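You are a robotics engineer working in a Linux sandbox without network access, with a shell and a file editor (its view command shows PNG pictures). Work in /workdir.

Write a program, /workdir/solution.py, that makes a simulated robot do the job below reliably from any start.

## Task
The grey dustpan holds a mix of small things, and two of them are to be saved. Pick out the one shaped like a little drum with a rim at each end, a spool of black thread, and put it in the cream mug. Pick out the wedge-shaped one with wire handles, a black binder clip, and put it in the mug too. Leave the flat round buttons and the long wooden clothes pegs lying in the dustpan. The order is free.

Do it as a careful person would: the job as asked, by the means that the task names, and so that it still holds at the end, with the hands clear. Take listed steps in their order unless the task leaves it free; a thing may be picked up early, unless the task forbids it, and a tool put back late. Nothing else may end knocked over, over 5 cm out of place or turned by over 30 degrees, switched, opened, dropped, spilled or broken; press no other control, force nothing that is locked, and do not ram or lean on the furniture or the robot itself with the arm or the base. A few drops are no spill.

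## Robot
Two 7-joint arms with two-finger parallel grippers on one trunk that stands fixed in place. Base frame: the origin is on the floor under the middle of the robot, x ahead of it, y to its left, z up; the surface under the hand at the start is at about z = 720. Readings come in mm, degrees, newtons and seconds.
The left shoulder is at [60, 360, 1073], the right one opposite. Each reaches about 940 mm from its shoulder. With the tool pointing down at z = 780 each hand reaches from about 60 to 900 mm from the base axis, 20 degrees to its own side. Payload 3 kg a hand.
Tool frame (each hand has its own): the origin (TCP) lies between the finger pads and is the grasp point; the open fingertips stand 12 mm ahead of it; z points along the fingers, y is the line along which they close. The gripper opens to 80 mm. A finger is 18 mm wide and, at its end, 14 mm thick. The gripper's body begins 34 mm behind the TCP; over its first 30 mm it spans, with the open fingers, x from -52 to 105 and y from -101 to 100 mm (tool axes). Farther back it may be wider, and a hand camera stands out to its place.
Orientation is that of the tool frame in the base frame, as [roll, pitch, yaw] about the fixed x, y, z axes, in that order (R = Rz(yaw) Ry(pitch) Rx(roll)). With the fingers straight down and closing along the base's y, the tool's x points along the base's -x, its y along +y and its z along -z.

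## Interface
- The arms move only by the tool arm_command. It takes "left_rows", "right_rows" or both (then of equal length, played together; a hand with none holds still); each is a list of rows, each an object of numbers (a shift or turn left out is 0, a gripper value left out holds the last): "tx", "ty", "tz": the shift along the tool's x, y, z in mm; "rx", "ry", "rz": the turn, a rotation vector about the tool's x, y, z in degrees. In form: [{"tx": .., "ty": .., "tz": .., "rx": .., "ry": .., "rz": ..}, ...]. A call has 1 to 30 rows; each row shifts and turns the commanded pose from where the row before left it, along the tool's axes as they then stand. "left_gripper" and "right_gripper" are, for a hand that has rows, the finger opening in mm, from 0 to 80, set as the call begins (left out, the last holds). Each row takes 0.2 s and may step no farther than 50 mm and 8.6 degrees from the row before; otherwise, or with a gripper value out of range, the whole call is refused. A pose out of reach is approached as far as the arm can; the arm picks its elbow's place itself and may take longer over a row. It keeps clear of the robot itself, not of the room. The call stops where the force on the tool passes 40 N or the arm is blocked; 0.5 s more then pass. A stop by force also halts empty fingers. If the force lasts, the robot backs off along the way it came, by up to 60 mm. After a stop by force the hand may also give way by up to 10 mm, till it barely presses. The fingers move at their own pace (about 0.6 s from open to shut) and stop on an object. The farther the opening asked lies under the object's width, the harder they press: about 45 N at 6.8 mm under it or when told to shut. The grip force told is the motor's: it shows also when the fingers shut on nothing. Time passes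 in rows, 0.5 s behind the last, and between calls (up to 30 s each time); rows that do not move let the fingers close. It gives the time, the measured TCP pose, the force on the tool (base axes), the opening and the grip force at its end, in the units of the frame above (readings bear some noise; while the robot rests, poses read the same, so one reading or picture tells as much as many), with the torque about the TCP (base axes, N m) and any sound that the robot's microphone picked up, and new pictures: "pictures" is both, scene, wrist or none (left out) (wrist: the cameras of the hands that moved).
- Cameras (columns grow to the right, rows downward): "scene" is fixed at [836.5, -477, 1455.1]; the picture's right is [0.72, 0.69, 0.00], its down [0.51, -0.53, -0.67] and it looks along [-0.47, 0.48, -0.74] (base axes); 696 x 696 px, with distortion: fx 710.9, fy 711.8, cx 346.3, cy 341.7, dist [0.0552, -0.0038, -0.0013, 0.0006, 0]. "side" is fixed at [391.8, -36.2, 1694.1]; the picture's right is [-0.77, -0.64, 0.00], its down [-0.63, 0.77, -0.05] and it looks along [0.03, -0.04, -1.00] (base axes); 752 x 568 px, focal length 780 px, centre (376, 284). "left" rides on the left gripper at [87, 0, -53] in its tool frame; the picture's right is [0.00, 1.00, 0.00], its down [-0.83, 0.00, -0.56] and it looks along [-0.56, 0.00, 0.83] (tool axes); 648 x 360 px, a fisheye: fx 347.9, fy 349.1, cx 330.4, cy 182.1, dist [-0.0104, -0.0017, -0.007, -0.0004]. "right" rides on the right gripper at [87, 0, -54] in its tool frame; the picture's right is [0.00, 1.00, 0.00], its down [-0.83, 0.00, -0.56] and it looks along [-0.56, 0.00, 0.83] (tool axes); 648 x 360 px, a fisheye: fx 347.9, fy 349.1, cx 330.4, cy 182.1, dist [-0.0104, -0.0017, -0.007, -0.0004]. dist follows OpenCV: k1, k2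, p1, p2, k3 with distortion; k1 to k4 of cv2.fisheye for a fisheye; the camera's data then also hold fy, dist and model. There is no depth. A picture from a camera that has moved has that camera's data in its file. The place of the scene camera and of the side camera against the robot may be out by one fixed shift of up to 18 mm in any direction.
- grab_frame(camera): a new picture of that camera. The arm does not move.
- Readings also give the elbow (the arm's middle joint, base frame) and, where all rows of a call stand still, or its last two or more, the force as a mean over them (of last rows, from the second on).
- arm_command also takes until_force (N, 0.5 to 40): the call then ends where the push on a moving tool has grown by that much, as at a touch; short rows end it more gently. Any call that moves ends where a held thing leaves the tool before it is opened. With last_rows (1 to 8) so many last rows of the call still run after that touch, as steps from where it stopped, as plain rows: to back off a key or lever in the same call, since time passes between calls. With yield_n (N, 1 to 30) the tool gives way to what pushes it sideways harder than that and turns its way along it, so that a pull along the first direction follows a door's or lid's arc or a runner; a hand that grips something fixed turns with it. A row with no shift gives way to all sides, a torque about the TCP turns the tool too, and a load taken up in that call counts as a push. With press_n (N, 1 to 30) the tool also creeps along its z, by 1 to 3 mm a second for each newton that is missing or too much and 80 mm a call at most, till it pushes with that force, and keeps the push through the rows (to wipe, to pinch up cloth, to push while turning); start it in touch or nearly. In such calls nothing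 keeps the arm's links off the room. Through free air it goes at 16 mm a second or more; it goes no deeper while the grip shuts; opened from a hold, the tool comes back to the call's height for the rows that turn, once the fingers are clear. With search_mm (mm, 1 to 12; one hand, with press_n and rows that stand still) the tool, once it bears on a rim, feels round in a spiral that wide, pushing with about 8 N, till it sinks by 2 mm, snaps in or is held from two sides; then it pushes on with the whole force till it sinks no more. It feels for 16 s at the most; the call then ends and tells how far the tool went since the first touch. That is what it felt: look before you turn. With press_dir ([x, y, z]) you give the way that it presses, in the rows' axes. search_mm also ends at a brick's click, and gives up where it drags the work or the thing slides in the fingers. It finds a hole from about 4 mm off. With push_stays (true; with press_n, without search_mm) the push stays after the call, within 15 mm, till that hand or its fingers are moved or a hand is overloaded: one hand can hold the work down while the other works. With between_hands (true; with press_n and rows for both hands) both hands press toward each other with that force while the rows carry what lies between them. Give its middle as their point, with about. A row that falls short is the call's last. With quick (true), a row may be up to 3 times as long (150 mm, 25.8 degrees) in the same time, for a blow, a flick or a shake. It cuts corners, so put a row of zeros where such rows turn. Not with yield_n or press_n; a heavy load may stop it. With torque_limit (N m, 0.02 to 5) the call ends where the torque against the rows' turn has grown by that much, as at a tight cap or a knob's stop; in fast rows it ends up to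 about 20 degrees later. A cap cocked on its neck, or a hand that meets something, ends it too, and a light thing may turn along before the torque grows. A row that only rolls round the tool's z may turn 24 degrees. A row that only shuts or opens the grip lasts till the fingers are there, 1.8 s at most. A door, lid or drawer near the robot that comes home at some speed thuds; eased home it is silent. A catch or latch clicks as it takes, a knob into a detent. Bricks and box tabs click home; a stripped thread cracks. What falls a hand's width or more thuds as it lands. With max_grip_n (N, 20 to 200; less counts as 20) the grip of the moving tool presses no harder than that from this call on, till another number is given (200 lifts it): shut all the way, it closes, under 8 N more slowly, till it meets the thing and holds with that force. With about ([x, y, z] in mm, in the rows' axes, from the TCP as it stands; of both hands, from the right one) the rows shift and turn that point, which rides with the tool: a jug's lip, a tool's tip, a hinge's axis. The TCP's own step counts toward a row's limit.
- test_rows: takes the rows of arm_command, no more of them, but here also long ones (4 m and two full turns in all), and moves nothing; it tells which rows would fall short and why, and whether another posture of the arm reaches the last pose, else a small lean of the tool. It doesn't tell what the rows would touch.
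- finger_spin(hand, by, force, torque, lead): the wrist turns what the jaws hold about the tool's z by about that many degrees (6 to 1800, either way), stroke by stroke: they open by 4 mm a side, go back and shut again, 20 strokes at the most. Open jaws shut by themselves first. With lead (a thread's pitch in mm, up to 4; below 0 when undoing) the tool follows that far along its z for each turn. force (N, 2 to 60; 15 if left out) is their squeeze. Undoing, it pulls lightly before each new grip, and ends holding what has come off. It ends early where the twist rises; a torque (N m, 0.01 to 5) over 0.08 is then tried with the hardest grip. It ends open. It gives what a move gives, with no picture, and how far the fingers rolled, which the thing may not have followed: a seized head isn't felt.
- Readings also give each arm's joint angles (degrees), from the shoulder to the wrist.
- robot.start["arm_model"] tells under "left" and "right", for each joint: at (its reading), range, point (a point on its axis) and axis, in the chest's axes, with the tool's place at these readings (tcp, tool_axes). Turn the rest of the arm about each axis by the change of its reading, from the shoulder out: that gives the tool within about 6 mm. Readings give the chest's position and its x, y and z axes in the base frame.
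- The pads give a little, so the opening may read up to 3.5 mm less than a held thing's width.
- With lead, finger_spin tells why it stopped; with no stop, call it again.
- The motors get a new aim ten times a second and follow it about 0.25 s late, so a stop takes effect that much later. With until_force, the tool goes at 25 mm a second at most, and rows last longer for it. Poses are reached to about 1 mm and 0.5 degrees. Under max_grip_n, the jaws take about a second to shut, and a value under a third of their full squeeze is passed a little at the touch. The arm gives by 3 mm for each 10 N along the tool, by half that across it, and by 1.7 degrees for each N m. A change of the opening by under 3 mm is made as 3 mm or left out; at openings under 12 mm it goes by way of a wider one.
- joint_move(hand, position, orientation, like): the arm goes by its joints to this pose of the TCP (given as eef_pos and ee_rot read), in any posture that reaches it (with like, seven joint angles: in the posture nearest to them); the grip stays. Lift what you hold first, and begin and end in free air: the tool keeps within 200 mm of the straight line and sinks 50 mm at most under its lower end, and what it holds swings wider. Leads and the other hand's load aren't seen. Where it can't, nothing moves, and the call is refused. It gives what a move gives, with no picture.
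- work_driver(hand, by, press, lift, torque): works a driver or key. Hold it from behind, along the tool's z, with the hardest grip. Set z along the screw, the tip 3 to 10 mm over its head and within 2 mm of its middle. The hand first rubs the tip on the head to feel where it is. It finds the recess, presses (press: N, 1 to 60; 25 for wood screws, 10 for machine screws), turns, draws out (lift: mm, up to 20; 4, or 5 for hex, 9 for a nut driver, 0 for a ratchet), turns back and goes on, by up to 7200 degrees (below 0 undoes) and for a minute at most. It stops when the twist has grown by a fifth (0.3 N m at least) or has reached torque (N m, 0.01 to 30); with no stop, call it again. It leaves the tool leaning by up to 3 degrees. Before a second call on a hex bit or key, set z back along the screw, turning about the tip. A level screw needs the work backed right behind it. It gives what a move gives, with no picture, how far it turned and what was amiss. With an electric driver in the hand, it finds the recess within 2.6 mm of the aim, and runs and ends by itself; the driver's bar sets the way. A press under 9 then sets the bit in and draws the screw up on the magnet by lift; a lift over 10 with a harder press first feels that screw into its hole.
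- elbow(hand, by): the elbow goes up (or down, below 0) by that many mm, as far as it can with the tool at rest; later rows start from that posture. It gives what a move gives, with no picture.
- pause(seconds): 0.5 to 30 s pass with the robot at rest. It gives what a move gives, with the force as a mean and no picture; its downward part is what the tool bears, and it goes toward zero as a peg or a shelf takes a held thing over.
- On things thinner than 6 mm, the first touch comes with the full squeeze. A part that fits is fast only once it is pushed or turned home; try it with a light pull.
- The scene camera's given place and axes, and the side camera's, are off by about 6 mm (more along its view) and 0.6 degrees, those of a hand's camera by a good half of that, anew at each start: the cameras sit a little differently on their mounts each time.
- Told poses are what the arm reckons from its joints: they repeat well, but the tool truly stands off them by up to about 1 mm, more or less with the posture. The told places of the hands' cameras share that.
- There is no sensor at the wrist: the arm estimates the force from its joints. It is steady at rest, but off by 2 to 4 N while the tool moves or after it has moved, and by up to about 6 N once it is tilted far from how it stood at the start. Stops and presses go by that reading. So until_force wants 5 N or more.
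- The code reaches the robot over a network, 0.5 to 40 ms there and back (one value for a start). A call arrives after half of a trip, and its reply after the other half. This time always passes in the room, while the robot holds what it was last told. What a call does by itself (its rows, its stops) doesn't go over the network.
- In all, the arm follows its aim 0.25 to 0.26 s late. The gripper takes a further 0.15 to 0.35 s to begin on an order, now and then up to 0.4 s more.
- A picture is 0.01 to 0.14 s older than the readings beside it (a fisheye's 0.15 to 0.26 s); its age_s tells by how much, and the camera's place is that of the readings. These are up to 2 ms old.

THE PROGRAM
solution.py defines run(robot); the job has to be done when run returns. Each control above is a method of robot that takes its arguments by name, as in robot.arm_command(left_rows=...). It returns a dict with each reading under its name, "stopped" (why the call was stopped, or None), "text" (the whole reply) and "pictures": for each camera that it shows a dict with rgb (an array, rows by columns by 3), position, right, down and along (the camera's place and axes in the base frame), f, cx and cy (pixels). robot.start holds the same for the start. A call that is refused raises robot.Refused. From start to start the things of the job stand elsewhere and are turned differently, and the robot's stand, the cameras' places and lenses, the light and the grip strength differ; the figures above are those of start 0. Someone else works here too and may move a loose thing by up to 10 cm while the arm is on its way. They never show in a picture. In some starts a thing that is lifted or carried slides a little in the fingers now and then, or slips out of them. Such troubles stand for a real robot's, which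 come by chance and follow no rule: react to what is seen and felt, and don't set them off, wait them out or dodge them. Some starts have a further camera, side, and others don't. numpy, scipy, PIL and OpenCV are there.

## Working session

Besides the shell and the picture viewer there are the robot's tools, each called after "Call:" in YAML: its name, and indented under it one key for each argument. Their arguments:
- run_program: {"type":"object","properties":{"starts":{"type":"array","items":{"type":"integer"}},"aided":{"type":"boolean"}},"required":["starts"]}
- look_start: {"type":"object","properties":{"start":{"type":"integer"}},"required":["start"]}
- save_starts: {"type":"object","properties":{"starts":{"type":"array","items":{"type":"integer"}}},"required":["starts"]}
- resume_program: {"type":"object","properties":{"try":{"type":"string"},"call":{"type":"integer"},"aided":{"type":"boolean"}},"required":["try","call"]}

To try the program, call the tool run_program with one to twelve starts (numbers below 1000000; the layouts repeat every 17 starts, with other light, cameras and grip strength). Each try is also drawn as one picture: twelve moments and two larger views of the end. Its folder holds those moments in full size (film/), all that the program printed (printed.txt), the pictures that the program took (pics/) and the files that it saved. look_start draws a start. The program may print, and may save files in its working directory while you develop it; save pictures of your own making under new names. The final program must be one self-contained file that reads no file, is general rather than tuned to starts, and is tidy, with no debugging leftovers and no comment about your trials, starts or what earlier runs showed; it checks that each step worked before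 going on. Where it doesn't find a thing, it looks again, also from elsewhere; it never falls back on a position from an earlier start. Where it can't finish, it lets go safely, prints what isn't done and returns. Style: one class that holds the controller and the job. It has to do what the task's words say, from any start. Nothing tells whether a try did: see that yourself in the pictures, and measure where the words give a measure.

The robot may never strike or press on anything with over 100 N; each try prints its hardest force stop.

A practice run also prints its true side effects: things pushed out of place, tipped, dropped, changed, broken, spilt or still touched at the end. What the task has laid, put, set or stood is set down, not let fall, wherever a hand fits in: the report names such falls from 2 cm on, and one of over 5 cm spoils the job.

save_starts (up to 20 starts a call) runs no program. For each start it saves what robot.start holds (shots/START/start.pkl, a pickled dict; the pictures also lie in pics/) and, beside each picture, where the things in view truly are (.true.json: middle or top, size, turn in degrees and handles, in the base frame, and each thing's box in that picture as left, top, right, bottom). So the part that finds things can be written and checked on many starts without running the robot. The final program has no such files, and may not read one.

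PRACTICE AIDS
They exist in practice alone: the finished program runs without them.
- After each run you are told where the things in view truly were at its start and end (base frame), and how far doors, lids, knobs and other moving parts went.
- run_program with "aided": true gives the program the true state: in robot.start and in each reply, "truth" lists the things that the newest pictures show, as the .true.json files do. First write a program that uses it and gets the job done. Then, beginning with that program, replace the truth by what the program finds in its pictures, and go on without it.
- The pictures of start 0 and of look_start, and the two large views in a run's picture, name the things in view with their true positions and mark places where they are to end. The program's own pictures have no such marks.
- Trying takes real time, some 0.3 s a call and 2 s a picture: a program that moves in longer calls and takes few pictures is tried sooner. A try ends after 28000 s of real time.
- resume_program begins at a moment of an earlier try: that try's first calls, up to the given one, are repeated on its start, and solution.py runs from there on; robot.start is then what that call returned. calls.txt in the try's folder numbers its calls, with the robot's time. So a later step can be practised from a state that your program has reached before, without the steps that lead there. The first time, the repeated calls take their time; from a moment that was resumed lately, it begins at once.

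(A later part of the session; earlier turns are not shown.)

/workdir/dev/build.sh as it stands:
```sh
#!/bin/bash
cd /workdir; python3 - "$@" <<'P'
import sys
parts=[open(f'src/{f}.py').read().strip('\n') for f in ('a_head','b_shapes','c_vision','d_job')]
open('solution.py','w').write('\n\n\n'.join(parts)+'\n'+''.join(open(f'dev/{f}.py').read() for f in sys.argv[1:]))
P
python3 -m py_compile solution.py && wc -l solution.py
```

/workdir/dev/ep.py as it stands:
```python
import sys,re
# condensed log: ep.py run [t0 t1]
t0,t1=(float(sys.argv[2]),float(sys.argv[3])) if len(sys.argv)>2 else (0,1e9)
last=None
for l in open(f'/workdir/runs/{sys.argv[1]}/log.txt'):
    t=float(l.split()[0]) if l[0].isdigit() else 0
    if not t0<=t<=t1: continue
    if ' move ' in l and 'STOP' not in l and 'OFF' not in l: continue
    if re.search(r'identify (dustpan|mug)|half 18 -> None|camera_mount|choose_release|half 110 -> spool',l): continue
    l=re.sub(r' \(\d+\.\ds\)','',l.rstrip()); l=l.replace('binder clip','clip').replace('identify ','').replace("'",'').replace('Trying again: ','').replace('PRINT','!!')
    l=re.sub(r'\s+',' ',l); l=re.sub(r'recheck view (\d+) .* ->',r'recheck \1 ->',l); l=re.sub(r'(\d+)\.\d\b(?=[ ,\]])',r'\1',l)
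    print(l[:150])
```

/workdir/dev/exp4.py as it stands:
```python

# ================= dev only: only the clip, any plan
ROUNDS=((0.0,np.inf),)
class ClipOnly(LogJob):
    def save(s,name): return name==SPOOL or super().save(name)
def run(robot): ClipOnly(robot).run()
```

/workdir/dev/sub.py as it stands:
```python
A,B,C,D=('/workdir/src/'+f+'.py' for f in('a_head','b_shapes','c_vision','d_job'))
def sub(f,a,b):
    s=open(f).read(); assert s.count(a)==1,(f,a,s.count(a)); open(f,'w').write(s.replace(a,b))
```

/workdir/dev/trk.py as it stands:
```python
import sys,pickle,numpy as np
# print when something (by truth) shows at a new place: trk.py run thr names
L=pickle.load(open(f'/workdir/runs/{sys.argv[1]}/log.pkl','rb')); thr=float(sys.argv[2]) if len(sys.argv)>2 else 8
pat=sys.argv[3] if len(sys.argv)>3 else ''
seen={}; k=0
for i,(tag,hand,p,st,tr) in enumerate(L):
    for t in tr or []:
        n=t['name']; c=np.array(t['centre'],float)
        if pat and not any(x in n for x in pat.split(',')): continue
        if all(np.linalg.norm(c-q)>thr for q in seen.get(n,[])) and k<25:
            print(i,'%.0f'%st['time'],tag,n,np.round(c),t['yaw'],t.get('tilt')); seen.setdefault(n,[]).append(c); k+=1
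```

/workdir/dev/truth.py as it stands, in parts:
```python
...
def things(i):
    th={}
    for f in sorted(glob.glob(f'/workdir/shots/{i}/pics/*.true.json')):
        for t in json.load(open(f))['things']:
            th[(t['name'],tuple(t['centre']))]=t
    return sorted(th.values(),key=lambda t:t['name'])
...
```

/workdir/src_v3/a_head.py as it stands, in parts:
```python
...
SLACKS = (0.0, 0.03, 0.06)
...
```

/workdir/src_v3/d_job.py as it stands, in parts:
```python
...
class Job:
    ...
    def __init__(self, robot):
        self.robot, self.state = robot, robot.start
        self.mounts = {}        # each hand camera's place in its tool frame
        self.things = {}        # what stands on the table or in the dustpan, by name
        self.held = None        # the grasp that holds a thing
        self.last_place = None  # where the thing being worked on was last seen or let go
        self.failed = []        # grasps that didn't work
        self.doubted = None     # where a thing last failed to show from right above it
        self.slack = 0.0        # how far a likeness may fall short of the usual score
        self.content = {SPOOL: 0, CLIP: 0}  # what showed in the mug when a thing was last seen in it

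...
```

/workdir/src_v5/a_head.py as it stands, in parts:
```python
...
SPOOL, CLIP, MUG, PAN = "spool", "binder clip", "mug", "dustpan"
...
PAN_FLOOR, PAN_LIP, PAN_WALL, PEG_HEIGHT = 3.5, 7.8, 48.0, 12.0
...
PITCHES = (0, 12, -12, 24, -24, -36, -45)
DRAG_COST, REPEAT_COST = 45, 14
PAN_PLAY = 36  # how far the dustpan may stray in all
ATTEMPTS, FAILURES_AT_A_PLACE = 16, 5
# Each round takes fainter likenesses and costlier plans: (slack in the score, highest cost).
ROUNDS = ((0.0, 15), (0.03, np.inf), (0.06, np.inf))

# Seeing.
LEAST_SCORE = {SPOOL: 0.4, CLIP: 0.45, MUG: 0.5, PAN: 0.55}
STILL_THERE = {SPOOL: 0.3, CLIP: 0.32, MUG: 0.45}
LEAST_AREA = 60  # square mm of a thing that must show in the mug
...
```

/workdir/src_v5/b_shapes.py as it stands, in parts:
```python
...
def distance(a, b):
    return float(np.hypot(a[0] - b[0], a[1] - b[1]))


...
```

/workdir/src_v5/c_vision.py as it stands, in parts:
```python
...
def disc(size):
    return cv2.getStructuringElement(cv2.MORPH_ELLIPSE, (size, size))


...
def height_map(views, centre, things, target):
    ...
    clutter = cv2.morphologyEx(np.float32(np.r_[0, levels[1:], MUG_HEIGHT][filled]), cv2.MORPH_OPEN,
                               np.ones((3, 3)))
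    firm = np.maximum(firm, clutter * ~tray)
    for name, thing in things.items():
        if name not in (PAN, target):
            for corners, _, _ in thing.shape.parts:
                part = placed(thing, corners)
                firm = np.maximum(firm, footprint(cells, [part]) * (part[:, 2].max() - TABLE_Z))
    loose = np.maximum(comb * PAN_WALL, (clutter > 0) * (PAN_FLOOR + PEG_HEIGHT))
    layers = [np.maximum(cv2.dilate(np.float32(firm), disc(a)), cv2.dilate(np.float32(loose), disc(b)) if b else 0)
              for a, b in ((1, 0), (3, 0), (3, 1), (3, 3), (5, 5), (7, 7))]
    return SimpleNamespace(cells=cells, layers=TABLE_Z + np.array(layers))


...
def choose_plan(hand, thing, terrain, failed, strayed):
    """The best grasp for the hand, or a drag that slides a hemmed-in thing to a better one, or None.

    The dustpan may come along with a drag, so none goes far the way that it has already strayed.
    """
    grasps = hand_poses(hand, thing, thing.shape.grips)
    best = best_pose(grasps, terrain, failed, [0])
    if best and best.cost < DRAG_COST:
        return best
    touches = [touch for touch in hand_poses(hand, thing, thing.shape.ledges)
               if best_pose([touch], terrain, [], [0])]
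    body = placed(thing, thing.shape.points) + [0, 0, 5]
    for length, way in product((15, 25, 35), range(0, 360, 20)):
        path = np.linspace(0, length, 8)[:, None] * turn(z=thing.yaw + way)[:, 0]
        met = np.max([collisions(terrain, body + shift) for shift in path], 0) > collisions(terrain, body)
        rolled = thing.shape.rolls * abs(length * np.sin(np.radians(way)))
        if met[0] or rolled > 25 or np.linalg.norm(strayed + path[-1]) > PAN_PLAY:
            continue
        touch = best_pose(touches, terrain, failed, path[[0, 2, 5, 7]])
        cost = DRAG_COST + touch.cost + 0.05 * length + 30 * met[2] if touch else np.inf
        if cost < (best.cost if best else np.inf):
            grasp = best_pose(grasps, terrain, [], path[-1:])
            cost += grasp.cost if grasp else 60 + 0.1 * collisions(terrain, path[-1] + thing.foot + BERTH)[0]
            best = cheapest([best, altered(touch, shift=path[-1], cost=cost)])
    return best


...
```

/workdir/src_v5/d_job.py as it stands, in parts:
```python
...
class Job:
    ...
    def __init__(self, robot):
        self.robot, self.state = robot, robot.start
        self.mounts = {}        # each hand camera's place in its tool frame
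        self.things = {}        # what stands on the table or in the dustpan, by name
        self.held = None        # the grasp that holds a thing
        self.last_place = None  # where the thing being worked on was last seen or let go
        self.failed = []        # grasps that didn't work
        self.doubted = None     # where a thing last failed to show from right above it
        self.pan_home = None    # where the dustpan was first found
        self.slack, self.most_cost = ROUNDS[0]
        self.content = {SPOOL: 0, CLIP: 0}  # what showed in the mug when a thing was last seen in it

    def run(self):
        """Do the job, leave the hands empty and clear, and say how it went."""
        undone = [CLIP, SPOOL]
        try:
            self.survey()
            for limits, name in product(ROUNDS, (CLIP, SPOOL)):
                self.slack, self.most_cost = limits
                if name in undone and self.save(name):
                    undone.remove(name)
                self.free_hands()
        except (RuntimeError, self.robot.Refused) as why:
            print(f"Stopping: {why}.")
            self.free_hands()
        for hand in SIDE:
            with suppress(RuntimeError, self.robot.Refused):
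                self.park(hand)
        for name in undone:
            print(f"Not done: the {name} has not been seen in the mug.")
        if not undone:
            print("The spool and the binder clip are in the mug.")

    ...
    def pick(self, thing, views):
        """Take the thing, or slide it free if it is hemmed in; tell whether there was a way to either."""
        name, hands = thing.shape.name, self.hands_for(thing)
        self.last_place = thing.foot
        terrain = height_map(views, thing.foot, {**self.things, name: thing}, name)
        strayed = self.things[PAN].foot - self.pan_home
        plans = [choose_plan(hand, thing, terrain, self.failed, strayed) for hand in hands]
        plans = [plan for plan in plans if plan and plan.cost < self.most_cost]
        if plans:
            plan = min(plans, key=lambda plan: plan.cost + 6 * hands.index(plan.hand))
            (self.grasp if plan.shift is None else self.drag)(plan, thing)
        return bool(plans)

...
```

View /workdir/dev/m.png

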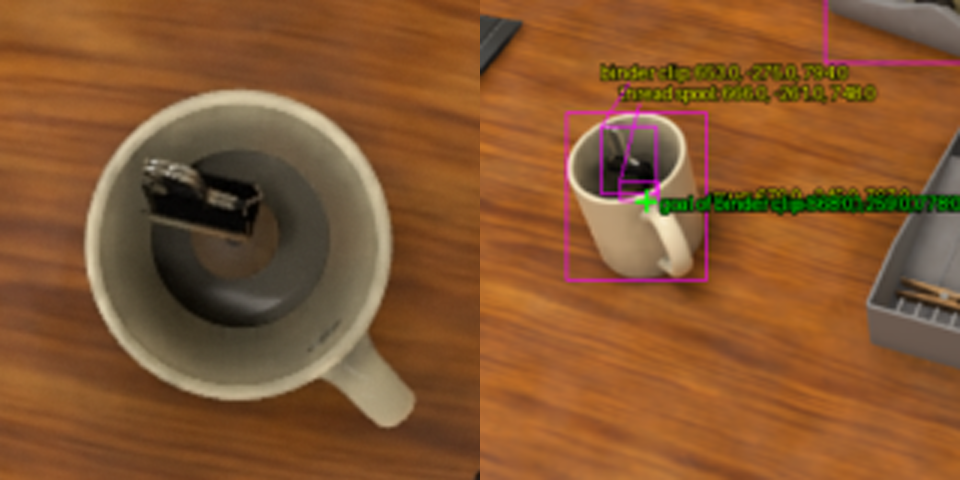

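```bash
cd /workdir/dev; python3 - <<'E'
from sub import *
sub(C,'''    loose = np.maximum(comb * PAN_WALL, (clutter > 0) * (PAN_FLOOR + PEG_HEIGHT))
    layers = [np.maximum(cv2.dilate(np.float32(firm), disc(a)), cv2.dilate(np.float32(loose), disc(b)) if b else 0)
              for a, b in ((1, 0), (3, 0), (3, 1), (3, 3), (5, 5), (7, 7))]
''','''    near_firm, loose = cv2.dilate(np.float32(firm), disc(3)), (clutter > 0) * (PAN_FLOOR + PEG_HEIGHT)
    everything = np.float32(np.max([firm, loose, comb * PAN_WALL], 0))
    layers = [firm, near_firm, np.maximum(near_firm, loose),
              *(cv2.dilate(everything, disc(size)) for size in (3, 5, 7))]
''')
sub(A,'DRAG_COST, REPEAT_COST = 45, 14\n','EASY_COST, DRAG_COST, REPEAT_COST = 15, 45, 20\n')
sub(A,'''# Each round takes fainter likenesses and costlier plans: (slack in the score, highest cost).
ROUNDS = ((0.0, 15), (0.03, np.inf), (0.06, np.inf))
''','')
sub(A,'''STILL_THERE =''','''SLACKS = (0.0, 0.03, 0.06)  # each further round of the job takes fainter likenesses
STILL_THERE =''')
sub(D,'''        self.slack, self.most_cost = ROUNDS[0]
''','''        self.slack = 0.0        # how far a likeness may fall short of the usual score
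''')
sub(D,'''            for limits, name in product(ROUNDS, (CLIP, SPOOL)):
                self.slack, self.most_cost = limits
''','''            for slack, name in product(SLACKS, (CLIP, SPOOL)):
                self.slack = slack
''')
sub(D,'''        """Take the thing, or slide it free if it is hemmed in; tell whether there was a way to either."""
''','''        """Take the thing, or slide it free if it is hemmed in; tell whether either was tried.

        In the first round, a clip that is hard to get at beside the spool waits until that is gone.
        """
''')
sub(D,'''        plans = [plan for plan in plans if plan and plan.cost < self.most_cost]
''','''        may_wait = not self.slack and SPOOL in self.things and distance(self.things[SPOOL].foot, thing.foot) < 70
        plans = [plan for plan in plans if plan and (plan.cost < EASY_COST or not may_wait)]
''')
sub(C,'''    if best and best.cost < DRAG_COST:''','''    if best and best.cost < DRAG_COST:''')
sub('exp4.py',"ROUNDS=((0.0,np.inf),)","SLACKS=(0.0,)")
E
cd ..; dev/build.sh log_job exp4; cd dev; OMP_NUM_THREADS=1 timeout 300 python3 -u smoke.py 80 2>&1 | tail -3; OMP_NUM_THREADS=1 timeout 500 python3 cover.py 0 300 | grep -vE "^[0-9]" | cut -c1-200
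```

```text
1161 solution.py
pictures 11 cpu 27 1 ['The spool and the binder clip are in the mug.']
corner {'d g': 40, 'g': 17, 'g!': 5, 'd d g!': 1}
lip {'g': 39}
mug {'g': 38, 'd g': 5, 'NONE': 3, 'd! d g!': 1}
out {'NONE': 1, 'g': 42, 'd g': 4, 'g!': 3}
pan {'g': 37, 'g!': 3, 'd g': 3}
wall {'d g': 21, 'g': 29, 'g!': 7, 'd g!': 1}
cpu [0.08 1.58 4.28]
```

Call:
resume_program:
  try: "runs/019_start318"
  call: 62
  aided: true

```text
start 318: the program ran to its end; ended at 372 s after 70 calls; force stops 0; side effects: none; picture: runs/022_start318/film.png
truly, at the start (base frame, mm): thread spool middle [590.0, 10.0, 745.0], turned 90.0 degrees; mug middle [679.0, -245.0, 767.0], turned 53.0 degrees; binder clip middle [650.0, 90.0, 732.0], turned 90.0 degrees; clothes peg middle [580.0, 131.0, 729.0], turned 90.0 degrees; button middle [580.0, 80.0, 726.0], turned 90.0 degrees; dustpan middle [658.0, 50.0, 752.0], turned 180.0 degrees; marker pen middle [400.0, -340.0, 729.0], turned 102.0 degrees; tape dispenser middle [390.0, -150.0, 756.0], turned 82.0 degrees; button middle [650.0, 30.0, 725.0], turned 90.0 degrees
truly, at the end (base frame, mm): thread spool middle [652.0, -262.0, 748.0], turned 56.0 degrees; mug middle [679.0, -245.0, 767.0], turned 53.0 degrees; binder clip middle [681.0, -260.0, 752.0], turned 112.0 degrees; marker pen middle [400.0, -340.0, 729.0], turned 102.0 degrees; tape dispenser middle [390.0, -150.0, 756.0], turned 82.0 degrees
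truly, parts that move: M pouch zip pull turns from 0 (shut) to 175 (open) degrees: -0 at the start, -0 to -0 on the way, -0 at the end; M pouch zip slider slides from 191 (shut) to 0 (open) mm: 0 at the start, 0 to 0 on the way, 0 at the end
pictures 23 cpu 57 2 ['The spool and the binder clip are in the mug.']
```

```bash
cd /workdir; r=$(ls runs | tail -1); echo $r; python3 dev/ep.py $r | grep -E "TRUTH clip|GRASP|DRAG|!!|STOP|grip 0|recheck.*None" | cut -c1-150; python3 dev/trk.py $r 3 dustpan,peg
```

```text
022_start318
221 TRUTH clip [632, 141, 732] yaw 93 tilt 0
221 GRASP {hand: right, tcp: [630, 140, 737], yaw: 92, pitch: 0, width: 52, opening: 66, cost: 36.3}
236 right move [630 139 737] 93 0 err 8 0 gap 65 F [-1, 1, 0] STOP
237 !! the fingers met something beside the clip.
277 TRUTH clip [632, 141, 732] yaw 93 tilt 0
277 DRAG {hand: right, tcp: [647, 141, 752], yaw: 47, pitch: 0, width: 0, opening: 0, shift: [-16, -31, 0], cost: 54.6}
292 right move [647 140 747] None 0 err 4 0 gap 0 F [1, 3, 1] STOP
336 TRUTH clip [615, 110, 732] yaw 92 tilt 0
336 GRASP {hand: right, tcp: [630, 109, 738], yaw: 2, pitch: 0, width: 32, opening: 46, cost: 0.6}
351 grip 0 31 34.6
371 !! The spool and the clip are in the mug.
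0 175 overview clothes peg [581. 132. 729.] 90.0 0
0 175 overview dustpan [658.  50. 752.] 180.0 0
0 175 overview clothes peg [660. -30. 728.] 90.0 0
```

```bash
cd /workdir; cat dev/build.sh; dev/build.sh; wc solution.py; awk '{ if (length($0)>116) print FILENAME": "FNR": "length($0)}' solution.py; python3 -m pyflakes solution.py 2>&1 | head
```

```text
#!/bin/bash
cd /workdir; python3 - "$@" <<'P'
import sys
parts=[open(f'src/{f}.py').read().strip('\n') for f in ('a_head','b_shapes','c_vision','d_job')]
open('solution.py','w').write('\n\n\n'.join(parts)+'\n'+''.join(open(f'dev/{f}.py').read() for f in sys.argv[1:]))
P
python3 -m py_compile solution.py && wc -l solution.py
1080 solution.py
 1080  6734 53652 solution.py
python3.13: No module named pyflakes
```

```bash
cd /workdir; sed -n 1,420p solution.py
```

```text
"""Take the spool of thread and the binder clip out of the dustpan and put them in the mug.

Things are found by drawing their shapes as a hand camera would see them and matching the
drawings against the pictures. Grasps are chosen against a height map of what stands around.
Lengths are in mm, angles in degrees, forces in N, places in the base frame.
"""
from contextlib import suppress
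from functools import lru_cache
from itertools import chain, product
from types import SimpleNamespace

import cv2
import numpy as np
from scipy.spatial.transform import Rotation

SPOOL, CLIP, MUG, PAN = "spool", "binder clip", "mug", "dustpan"
BLACK, PALE, GREY = range(3)

# The table and the things.
TABLE_Z = 720.0
MUG_HEIGHT, MUG_OUTER, MUG_INNER, MUG_FLOOR = 95.0, 39.5, 36.0, 7.0
SPOOL_CORE = 19.0
PAN_FLOOR, PAN_LIP, PAN_WALL, PEG_HEIGHT = 3.5, 7.8, 48.0, 12.0

# The robot; places are those of the left side.
SIDE = {"left": 1, "right": -1}
SHOULDER = np.array([60.0, 360.0, 1073.0])
PARK = np.array([430.0, 470.0, 1050.0])
WRIST_BACK, WRIST_ASIDE, ARM_REACH = 207.0, 88.0, 700.0
WRIST_SWING, SHOULDER_SWING = 145.0, 75.0
ROW_KEYS = ("tx", "ty", "tz", "rx", "ry", "rz")
CAMERA_PLACE, CAMERA_AIM = np.array([87.0, 0.0, -53.0]), np.array([-0.56, 0.0, 0.83])
# The dark pad's edge that faces the hand camera, in the tool frame, with the fingers shut.
PAD_OUTLINE = [(9, -0.8, 9.6), (9, 10, 9.6), (9, 10, -6.1), (9, 1.2, -13.1)]

# Handling.
CARRY_Z = TABLE_Z + MUG_HEIGHT + 70
GRIP_FORCE, TOUCH_FORCE, DRAG_FORCE = 40, 7, 6
PITCHES = (0, 12, -12, 24, -24, -36, -45)
EASY_COST, DRAG_COST, REPEAT_COST = 15, 45, 20
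PAN_PLAY = 36  # how far the dustpan may stray in all
ATTEMPTS, FAILURES_AT_A_PLACE = 16, 5

# Seeing.
LEAST_SCORE = {SPOOL: 0.4, CLIP: 0.45, MUG: 0.5, PAN: 0.55}
SLACKS = (0.0, 0.03, 0.06)  # each further round of the job takes fainter likenesses
STILL_THERE = {SPOOL: 0.3, CLIP: 0.32, MUG: 0.45}
LEAST_AREA = 60  # square mm of a thing that must show in the mug
SEARCH_REACH = {SPOOL: 55, CLIP: 55, MUG: 85, PAN: 170}
SEARCH_SPOTS = [(x, y) for x in (640, 360, 900) for y in (140, -140, 420, -420, -700)]
VIEW_HALF, MAP_STEP = 165, 2.0


# ---------------------------------------------------------------- geometry

def turn(x=0.0, y=0.0, z=0.0):
    """Rotation about the fixed x, y and z axes, in that order."""
    return Rotation.from_euler("xyz", [x, y, z], degrees=True).as_matrix()


def tool_down(yaw, pitch=0.0, roll=0.0):
    """Tool axes with the fingers down and the camera looking toward yaw."""
    return turn(roll, -pitch, yaw) @ np.diag([-1.0, 1.0, -1.0])


def box(xs, ys, zs):
    return np.array(list(product(xs, ys, zs)), float)


def ring(radius, *heights):
    angles = np.linspace(0, 2 * np.pi, 24, endpoint=False)
    return np.array([[radius * np.cos(a), radius * np.sin(a), z] for z in heights for a in angles])


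def grid(centre, half, step):
    """Square grid of (x, y) around a centre; columns run along x and rows along y."""
    ticks = step * np.arange(-round(half / step), round(half / step) + 1)
    return np.stack(np.meshgrid(centre[0] + ticks, centre[1] + ticks), -1)


def at_height(xy, z):
    xy = np.asarray(xy, float)[..., :2]
    return np.concatenate([xy, np.broadcast_to(z, xy.shape[:-1])[..., None]], -1)


def cast(points, eye, z):
    """Where the points show on the level z when seen from eye."""
    return eye[:2] + (points[:, :2] - eye[:2]) * (z - eye[2]) / (points[:, 2:] - eye[2])


def footprint(cells, outlines):
    """The cells of a grid that the convex outlines cover."""
    mask = np.zeros(cells.shape[:2], np.uint8)
    for outline in outlines:
        corners = 16 * (outline[:, :2] - cells[0, 0]) / (cells[1, 1] - cells[0, 0])
        cv2.fillConvexPoly(mask, cv2.convexHull(np.rint(corners).astype(np.int32)), 1, cv2.LINE_8, 4)
    return mask


# ---------------------------------------------------------------- shapes of the things
# A part is (corners of a convex piece, paint, shade). A shape is a thing in one way of resting.

ALONG, ACROSS, ANY, LOW = (0, 180), (90, 270), range(0, 360, 15), (2.5, 5, 8)
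PAN_RAMP = np.vstack([box([-111], [-120, 120], [0]), box([-64], [-120, 120], [PAN_LIP])])


def spool_parts():
    parts = [(ring(12, -17.5, 17.5), BLACK, 30)]
    for end in (-1, 1):
        parts += [(ring(14, 17.5 * end, 21.5 * end), PALE, 220), (ring(3.2, 21.6 * end), BLACK, 30)]
    return parts


def clip_parts():
    """The origin is in the middle of the body; the wire handles point along -x."""
    parts = [(box([9], [-16, 16], [-7.6, 7.6]), BLACK, 45)]
    wire = [(-10, 12), (-15, 5.5), (-37, 6.3), (-41.5, 3.5), (-42.5, 0)]
    for side in (-1, 1):
        slope = np.vstack([box([9], [-16, 16], [7 * side]), box([-11.5], [-16, 16], [side])])
        end = np.vstack([box([9], [16 * side], [-7, 7]), box([-11.5], [16 * side], [-1, 1])])
        parts += [(box([-6.5, 9], [-16, 16], [7.6 * side]), BLACK, 50),
                  (slope, BLACK, 35), (end, BLACK, 10)]
        parts += [(np.array([[x, y * side, 0] for x, y in pair]), None, 165)
                  for pair in zip(wire, wire[1:])]
    return parts


def mug_parts():
    """The handle points along +x."""
    bow = [box([x - 5, x + 5], [-6, 6], [z - 5, z + 5])
           for x, z in ((42, 78), (58, 78), (69, 67), (71, 52), (66, 38), (55, 28), (42, 26))]
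    return [(ring(MUG_OUTER, 0, MUG_HEIGHT), PALE, 230), (ring(MUG_INNER, MUG_HEIGHT), PALE, 170),
            *((np.vstack(pair), PALE, 230) for pair in zip(bow, bow[1:]))]


def pan_parts():
    """The origin is under the middle of the tray; the handle points along +x."""
    parts = [(box([-64, 106], [-120, 120], [PAN_FLOOR]), GREY, 200),
             (PAN_RAMP, GREY, 30),
             (box([107], [-122, 122], [0, 48]), GREY, 70),
             (np.vstack([box([108], [-11, 11], [44]), box([234], [-11, 11], [56])]), GREY, 200)]
    for y in (-121, 121):
        parts.append((np.array([[-98, y, 2], [55, y, 48], [108, y, 48], [108, y, 0]], float), GREY, 70))
    return parts


def pan_walls():
    """The dustpan's walls and the comb on its back, with some room for error."""
    slope = ((-110, 0), (55, PAN_WALL), (110, PAN_WALL), (110, 0))
    return [box([104, 111], [-124, 124], [0, PAN_WALL]), box([94, 111], [-124, 124], [PAN_WALL]),
            *(np.array([[x, side * y, z] for y in (118, 125) for x, z in slope]) for side in (-1, 1))]


def make_shape(name, parts, axes, yaws, level, pixel, grips=(), ledges=(), rolls=False, doubt=0.0):
    """Set the parts down on z = 0, turned by axes.

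    yaws are the turns worth trying, level is the height of the telling edges and pixel the grain
    of a search. A grip is (x of its middle, heights of the fingertips, yaws of the hand, width,
    how far the fingers may stand aside, cost), all against the shape as it rests. A ledge is
    (x, height) of a place that the shut fingers can press on to slide it. A way of resting that
    other things easily mimic has a doubt, which its score must make up for.
    """
    parts = [(corners @ axes.T, paint, shade) for corners, paint, shade in parts]
    foot = [0, 0, min(corners[:, 2].min() for corners, _, _ in parts)]
    parts = [(corners - foot, paint, shade) for corners, paint, shade in parts]
    return SimpleNamespace(name=name, parts=parts, points=np.vstack([corners for corners, _, _ in parts]),
                           yaws=yaws, level=level, pixel=pixel, grips=grips, rolls=rolls, doubt=doubt,
                           ledges=[(x, [z], ALONG + ACROSS if rolls else ANY, 0, 0 if rolls else 9, 0)
                                   for x, z in ledges])


SHAPES = {
    SPOOL: [make_shape(SPOOL, spool_parts(), turn(), [0], 36, 1.3,
                       [(0, (21, 28), ANY, 28, 0, 0)], [(0, 43)]),
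            make_shape(SPOOL, spool_parts(), turn(y=90), range(0, 180, 15), 14, 1.3,
                       [(0, LOW, ALONG, 24, 5, 0), (0, LOW, ACROSS, 43, 9, 4)], [(0, 23)], rolls=True)],
    CLIP: [make_shape(CLIP, clip_parts(), turn(y=-7), range(0, 360, 12), 12, 1.3,
                      [(1, LOW, ALONG, 32, 6, 0), (-26, [1.5], ALONG, 13, 6, 6), (-16, [2], ACROSS, 52, 5, 6)],
                      [(1, 17), (-27, 7)]),
           make_shape(CLIP, clip_parts(), turn(y=90), range(0, 180, 15), 14, 1.3,
                      [(0, (9, 14), ALONG, 32, 4, 0), (0, [28], ALONG, 13, 4, 4), (0, [9], ACROSS, 15, 7, 6)]),
           make_shape(CLIP, clip_parts(), turn(x=90), range(0, 360, 15), 20, 1.3,
                      [(2, (10, 18), ALONG, 15, 4, 0), (-16, [9], ACROSS, 52, 0, 8)], [(2, 32)], doubt=0.07)],
    MUG: [make_shape(MUG, mug_parts(), turn(), range(0, 360, 8), MUG_HEIGHT, 2.0)],
    PAN: [make_shape(PAN, pan_parts(), turn(), range(0, 360, 6), 10, 4.0)],
}


# The room that a hand wants around a thing's foot.
BERTH = np.vstack([ring(radius, 10 + 0.6 * radius) for radius in range(20, 110, 5)])


def placed(thing, points):
    """Points given against a thing's shape, in the base frame."""
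    return thing.foot + points @ turn(z=thing.yaw).T


def altered(item, **changes):
    return SimpleNamespace(**{**vars(item), **changes})


def distance(a, b):
    return float(np.hypot(a[0] - b[0], a[1] - b[1]))


# ---------------------------------------------------------------- the arms

@lru_cache
def finger_points(gap):
    """Points on the outline of both fingers, in the tool frame."""
    levels = [(12, 15, 9), (3, 15, 9), (-6, 15, 9), (-14, 21, 10), (-22, 27.5, 10.5), (-33, 27.5, 10.5)]
    return np.array([[wide * a, side * (gap / 2 + thick * b), z]
                     for z, thick, wide in levels
                     for side, a, b in product((-1, 1), (-1, -0.5, 0, 0.5, 1), (0, 0.33, 0.67, 1))])


@lru_cache
def hand_points(gap):
    """Points on the fingers and on the underside of the gripper's body and camera."""
    across, middle = np.linspace(-101, 101, 35), np.linspace(-35, 35, 13)
    return np.vstack([finger_points(gap), box(np.linspace(-22, 22, 9), across, [-34]),
                      box(np.linspace(-52, 52, 19), across, [-43]),
                      box(np.linspace(57, 105, 9), middle, [-38]), box([-52, 105], middle, [-55, -70, -85])])


def shoulder(hand):
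    return SHOULDER * [1, SIDE[hand], 1]


def heading(hand, point):
    x, y = np.asarray(point)[:2] - shoulder(hand)[:2]
    return np.degrees(np.arctan2(y, x))


def wrist_yaw(hand, point, yaw):
    """The yaw, give or take full turns, nearest the middle of the wrist's range, and how far off it is."""
    middle = heading(hand, point) - 45 * SIDE[hand]
    off = (yaw - middle + 180) % 360 - 180
    return middle + off, abs(off)


def stretch(hand, tcp, yaw=0.0, pitch=0.0):
    """How far the wrist is from the shoulder with the tool at this pose."""
    fingers = tool_down(yaw, pitch)[:, 2]
    arm = tcp - WRIST_BACK * fingers - shoulder(hand)
    along = arm @ fingers
    return np.hypot(along, np.linalg.norm(arm - along * fingers) - WRIST_ASIDE)


def reaches(hand, tcp, yaw, pitch=0.0):
    return stretch(hand, tcp, yaw, pitch) < ARM_REACH and wrist_yaw(hand, tcp, yaw)[1] < WRIST_SWING


def drawn_in(hand, tcp, yaw, pitch=0.0):
    """The place, moved toward the shoulder as far as is needed to reach it."""
    inward = turn(z=heading(hand, tcp)) @ [-10, 0, 0]
    for _ in range(50):
        if stretch(hand, tcp, yaw, pitch) < ARM_REACH:
            break
        tcp = tcp + inward
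    return tcp


def attitude(hand, tcp, axes):
    """The yaw, pitch and roll of these tool axes, as tool_down takes them."""
    roll, pitch, yaw = Rotation.from_matrix(axes @ tool_down(0)).as_euler("xyz", degrees=True)
    return np.array([wrist_yaw(hand, tcp, yaw)[0], -pitch, roll])


# ---------------------------------------------------------------- pictures

def make_view(picture, tcp, axes, gap, load=None):
    """A hand camera's picture as brightness, warmth and tint, with the fingers and their load masked."""
    rgb = cv2.GaussianBlur(picture["rgb"].astype(np.float32), (0, 0), 0.6) + 4
    red, green, blue = cv2.split(np.log(rgb))
    warmth = cv2.GaussianBlur(red - blue, (0, 0), 0.8)
    tint = cv2.GaussianBlur(green - (red + blue) / 2, (0, 0), 0.8)
    if (warmth > 0.9).mean() > 0.1:
        warmth -= np.clip(0.6 * (np.median(warmth[warmth > 0.9]) - 1.3), -0.12, 0.12)
    view = SimpleNamespace(
        eye=np.array(picture["position"], float),
        axes=np.array([picture["right"], picture["down"], picture["along"]], float).T,
        focal=np.array([picture["f"], picture["fy"]]), centre=np.array([picture["cx"], picture["cy"]]),
        dist=np.array(picture["dist"], float), tcp=tcp, tool=axes, gap=gap, screens=[], lips=[])
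    clear, fingers = np.ones(warmth.shape, np.float32), finger_points(gap)
    for points in (fingers[fingers[:, 1] >= 0], fingers[fingers[:, 1] <= 0], load):
        if points is not None:
            cv2.fillConvexPoly(clear, cv2.convexHull(np.int32(project(view, tcp + points @ axes.T))), 0)
    view.layers = np.dstack([np.log(rgb.mean(2)), warmth, tint, cv2.erode(clear, np.ones((31, 31)))])
    return view


def lens_gain(view, angle):
    return np.polyval([*view.dist[3::-1], 1.0], angle * angle)


def project(view, points):
    local = (points - view.eye) @ view.axes
    radius = np.hypot(local[..., 0], local[..., 1]) + 1e-9
    angle = np.minimum(np.arctan2(radius, local[..., 2]), 1.4)
    return local[..., :2] * (angle * lens_gain(view, angle) / radius)[..., None] * view.focal + view.centre


def sample(view, points):
    """Brightness, warmth, tint and visibility of the picture where a grid of points shows."""
    pixels = project(view, points).astype(np.float32)
    layers = cv2.remap(view.layers, pixels, None, cv2.INTER_LINEAR, borderMode=cv2.BORDER_REPLICATE)
    inside = ((pixels > 1) & (pixels < np.array(view.layers.shape[1::-1]) - 2)).all(-1)
    rays = view.eye - points
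    steep = rays[..., 2] > 0.45 * np.linalg.norm(rays, axis=-1)
    return layers[..., 0], layers[..., 1], layers[..., 2], inside & steep & (layers[..., 3] > 0.5)


def camera_mount(view):
    """The camera's place in the tool frame that puts the edges of the dark pads where they show."""
    outline = np.array(PAD_OUTLINE) + [0, view.gap / 2, 0]
    line = np.concatenate([np.linspace(a, b, 12)[1:-1] for a, b in zip(outline, outline[1:])])
    along = np.repeat(np.diff(outline, axis=0), 10, axis=0)
    outward = np.cross(along / np.linalg.norm(along, axis=1, keepdims=True), [-1, 0, 0])
    mount = told = (view.eye - view.tcp) @ view.tool
    for step, band in ((1.2, 1.2), (0.25, 0.6)):
        places = mount + step * box(*[range(-8, 9)] * 3)
        contrast = 0
        for side, out in product((-1, 1), repeat=2):
            points = (line + out * band * outward) * [1, side, 1] + told - places[:, None]
            contrast = contrast + out * sample(view, view.tcp + points @ view.tool.T)[0].mean(1) / 2
        mount = places[contrast.argmax()]
    return mount if contrast.max() > 0.3 else None


# ---------------------------------------------------------------- finding things in pictures

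def ramp(value, low, high):
    return np.clip((value - low) / (high - low), 0, 1)


def disc(size):
    return cv2.getStructuringElement(cv2.MORPH_ELLIPSE, (size, size))


def edge_field(images, blur, soft):
    """Edge direction as a doubled angle; the length nears 1 for steps well over soft."""
    xx = yy = xy = 0
    for image in images:
        image = cv2.GaussianBlur(image, (0, 0), blur)
        dx, dy = (cv2.Sobel(image, cv2.CV_32F, *d, scale=0.3 * (blur + 0.6)) for d in ((1, 0), (0, 1)))
        xx, yy, xy = xx + dx * dx, yy + dy * dy, xy + dx * dy
    return np.dstack([xx - yy, 2 * xy]) / (xx + yy + soft * soft)[..., None]


def features(view, cells, z, pixel, span):
    """Edges and the three paints, as seen on a level grid; and where the view shows the grid.

    On the dustpan's dark lip, whatever differs from the lip counts as black.
    """
    bright, warmth, _, seen = sample(view, at_height(cells, z))
    seen &= footprint(cells, [cast(screen, view.eye, z) for screen in view.screens]) == 0
    middle = at_height(cells[len(cells) // 2, len(cells) // 2], z)
    grain = np.linalg.norm(middle - view.eye) / view.focal[0] / pixel
    edges = edge_field([bright, 0.35 * warmth], max(0.7, 0.6 * grain), 0.1)
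    ground_bright, ground_warmth = (
        cv2.medianBlur(np.clip(40 * layer, 0, 255).astype(np.uint8), min(span | 1, 151)) / np.float32(40)
        for layer in (bright, warmth))
    darker, cooler = ground_bright - bright, ground_warmth - warmth
    black = np.maximum(ramp(darker, 0.05, 0.45) * ramp(warmth, 0.9, 0.6),
                       ramp(cooler, 0.4, 0.7) * ramp(warmth, 0.55, 0.35) * ramp(-darker, 0.6, 0.2))
    lip = seen & (footprint(cells, [cast(lip, view.eye, z) for lip in view.lips]) > 0)
    if lip.any():
        black[lip] = ramp(np.abs(bright[lip] - np.median(bright[lip])), 0.07, 0.21)
    pale = ramp(warmth, 0.2, 0.35) * ramp(warmth, 1.1, 0.85) * (1 - black)
    return np.dstack([edges, black, pale, ramp(warmth, 0.7, 0.4)]) * seen[..., None], seen


def drawing(shape, foot, yaw, eye, z, pixel, half):
    """The shape standing at foot as it shows from eye on the level z, as weights on the features."""
    canvas = np.zeros((2 * half + 1, 2 * half + 1, 4), np.uint8)
    canvas[..., 3] = 128
    axes = turn(z=yaw)
    parts = [(foot + corners @ axes.T, paint, shade) for corners, paint, shade in shape.parts]
    for corners, paint, shade in sorted(parts, key=lambda part: -np.linalg.norm(part[0].mean(0) - eye)):
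        outline = (cast(corners, eye, z) - foot[:2]) / pixel + half
        colour = [255 * (paint == k) for k in (BLACK, PALE, GREY)] + [shade]
        cv2.fillConvexPoly(canvas, cv2.convexHull(np.rint(16 * outline).astype(np.int32)), colour,
                           cv2.LINE_AA, 4)
    canvas = canvas.astype(np.float32) / 255
    edges = edge_field([canvas[..., 3]], 0.7, 0.2)
    paints = canvas[..., :3]
    body = (paints.sum(2) > 0.1).astype(np.uint8)
    around = (cv2.dilate(body, np.ones((2 * (half // 6) + 1,) * 2)) - body)[..., None]
    areas = paints.sum((0, 1))
    used = areas > 0.05 * areas.sum()
    colours = (paints / (areas + 1e-6) - around / around.sum()) * used / used.sum()
    return np.dstack([0.7 * edges / np.hypot(*edges.T).sum(), 0.3 * colours]).astype(np.float32)


def peak_offset(before, top, after):
    curve = before + after - 2 * top
    return float(np.clip((before - after) / (2 * curve), -1, 1)) if curve < 0 else 0.0


def peak(scores):
    """The top of a score map and its offset from the map's middle, in cells along x and y."""
    _, top, _, (u, v) = cv2.minMaxLoc(scores[1:-1, 1:-1])
    fine = [peak_offset(*scores[v + 1, u:u + 3]), peak_offset(*scores[v:v + 3, u + 1])]
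    return top, np.array([u, v]) + 1 + fine - len(scores) // 2


def match(views, shape, foot, reach, yaws, pixel, share=0.6):
    """The best place and yaw of a shape within reach of foot, by all the views together.

    The score tells how much of the drawing the pictures bear out, and falls off where less than
    the given share of it is in sight; shown tells in how many views' worth it can be seen.
    """
    z, steps = foot[2] + shape.level, int(np.ceil(reach / pixel)) + 1
    points = foot + np.vstack([shape.points @ turn(z=yaw).T for yaw in range(0, 360, 45)])
    scores = np.zeros((len(yaws), 2 * steps + 1, 2 * steps + 1), np.float32)
    shown = np.zeros_like(scores[0])
    for view in views:
        if not sample(view, at_height(grid(foot, reach + 20, reach / 4 + 5), z))[3].any():
            continue
```

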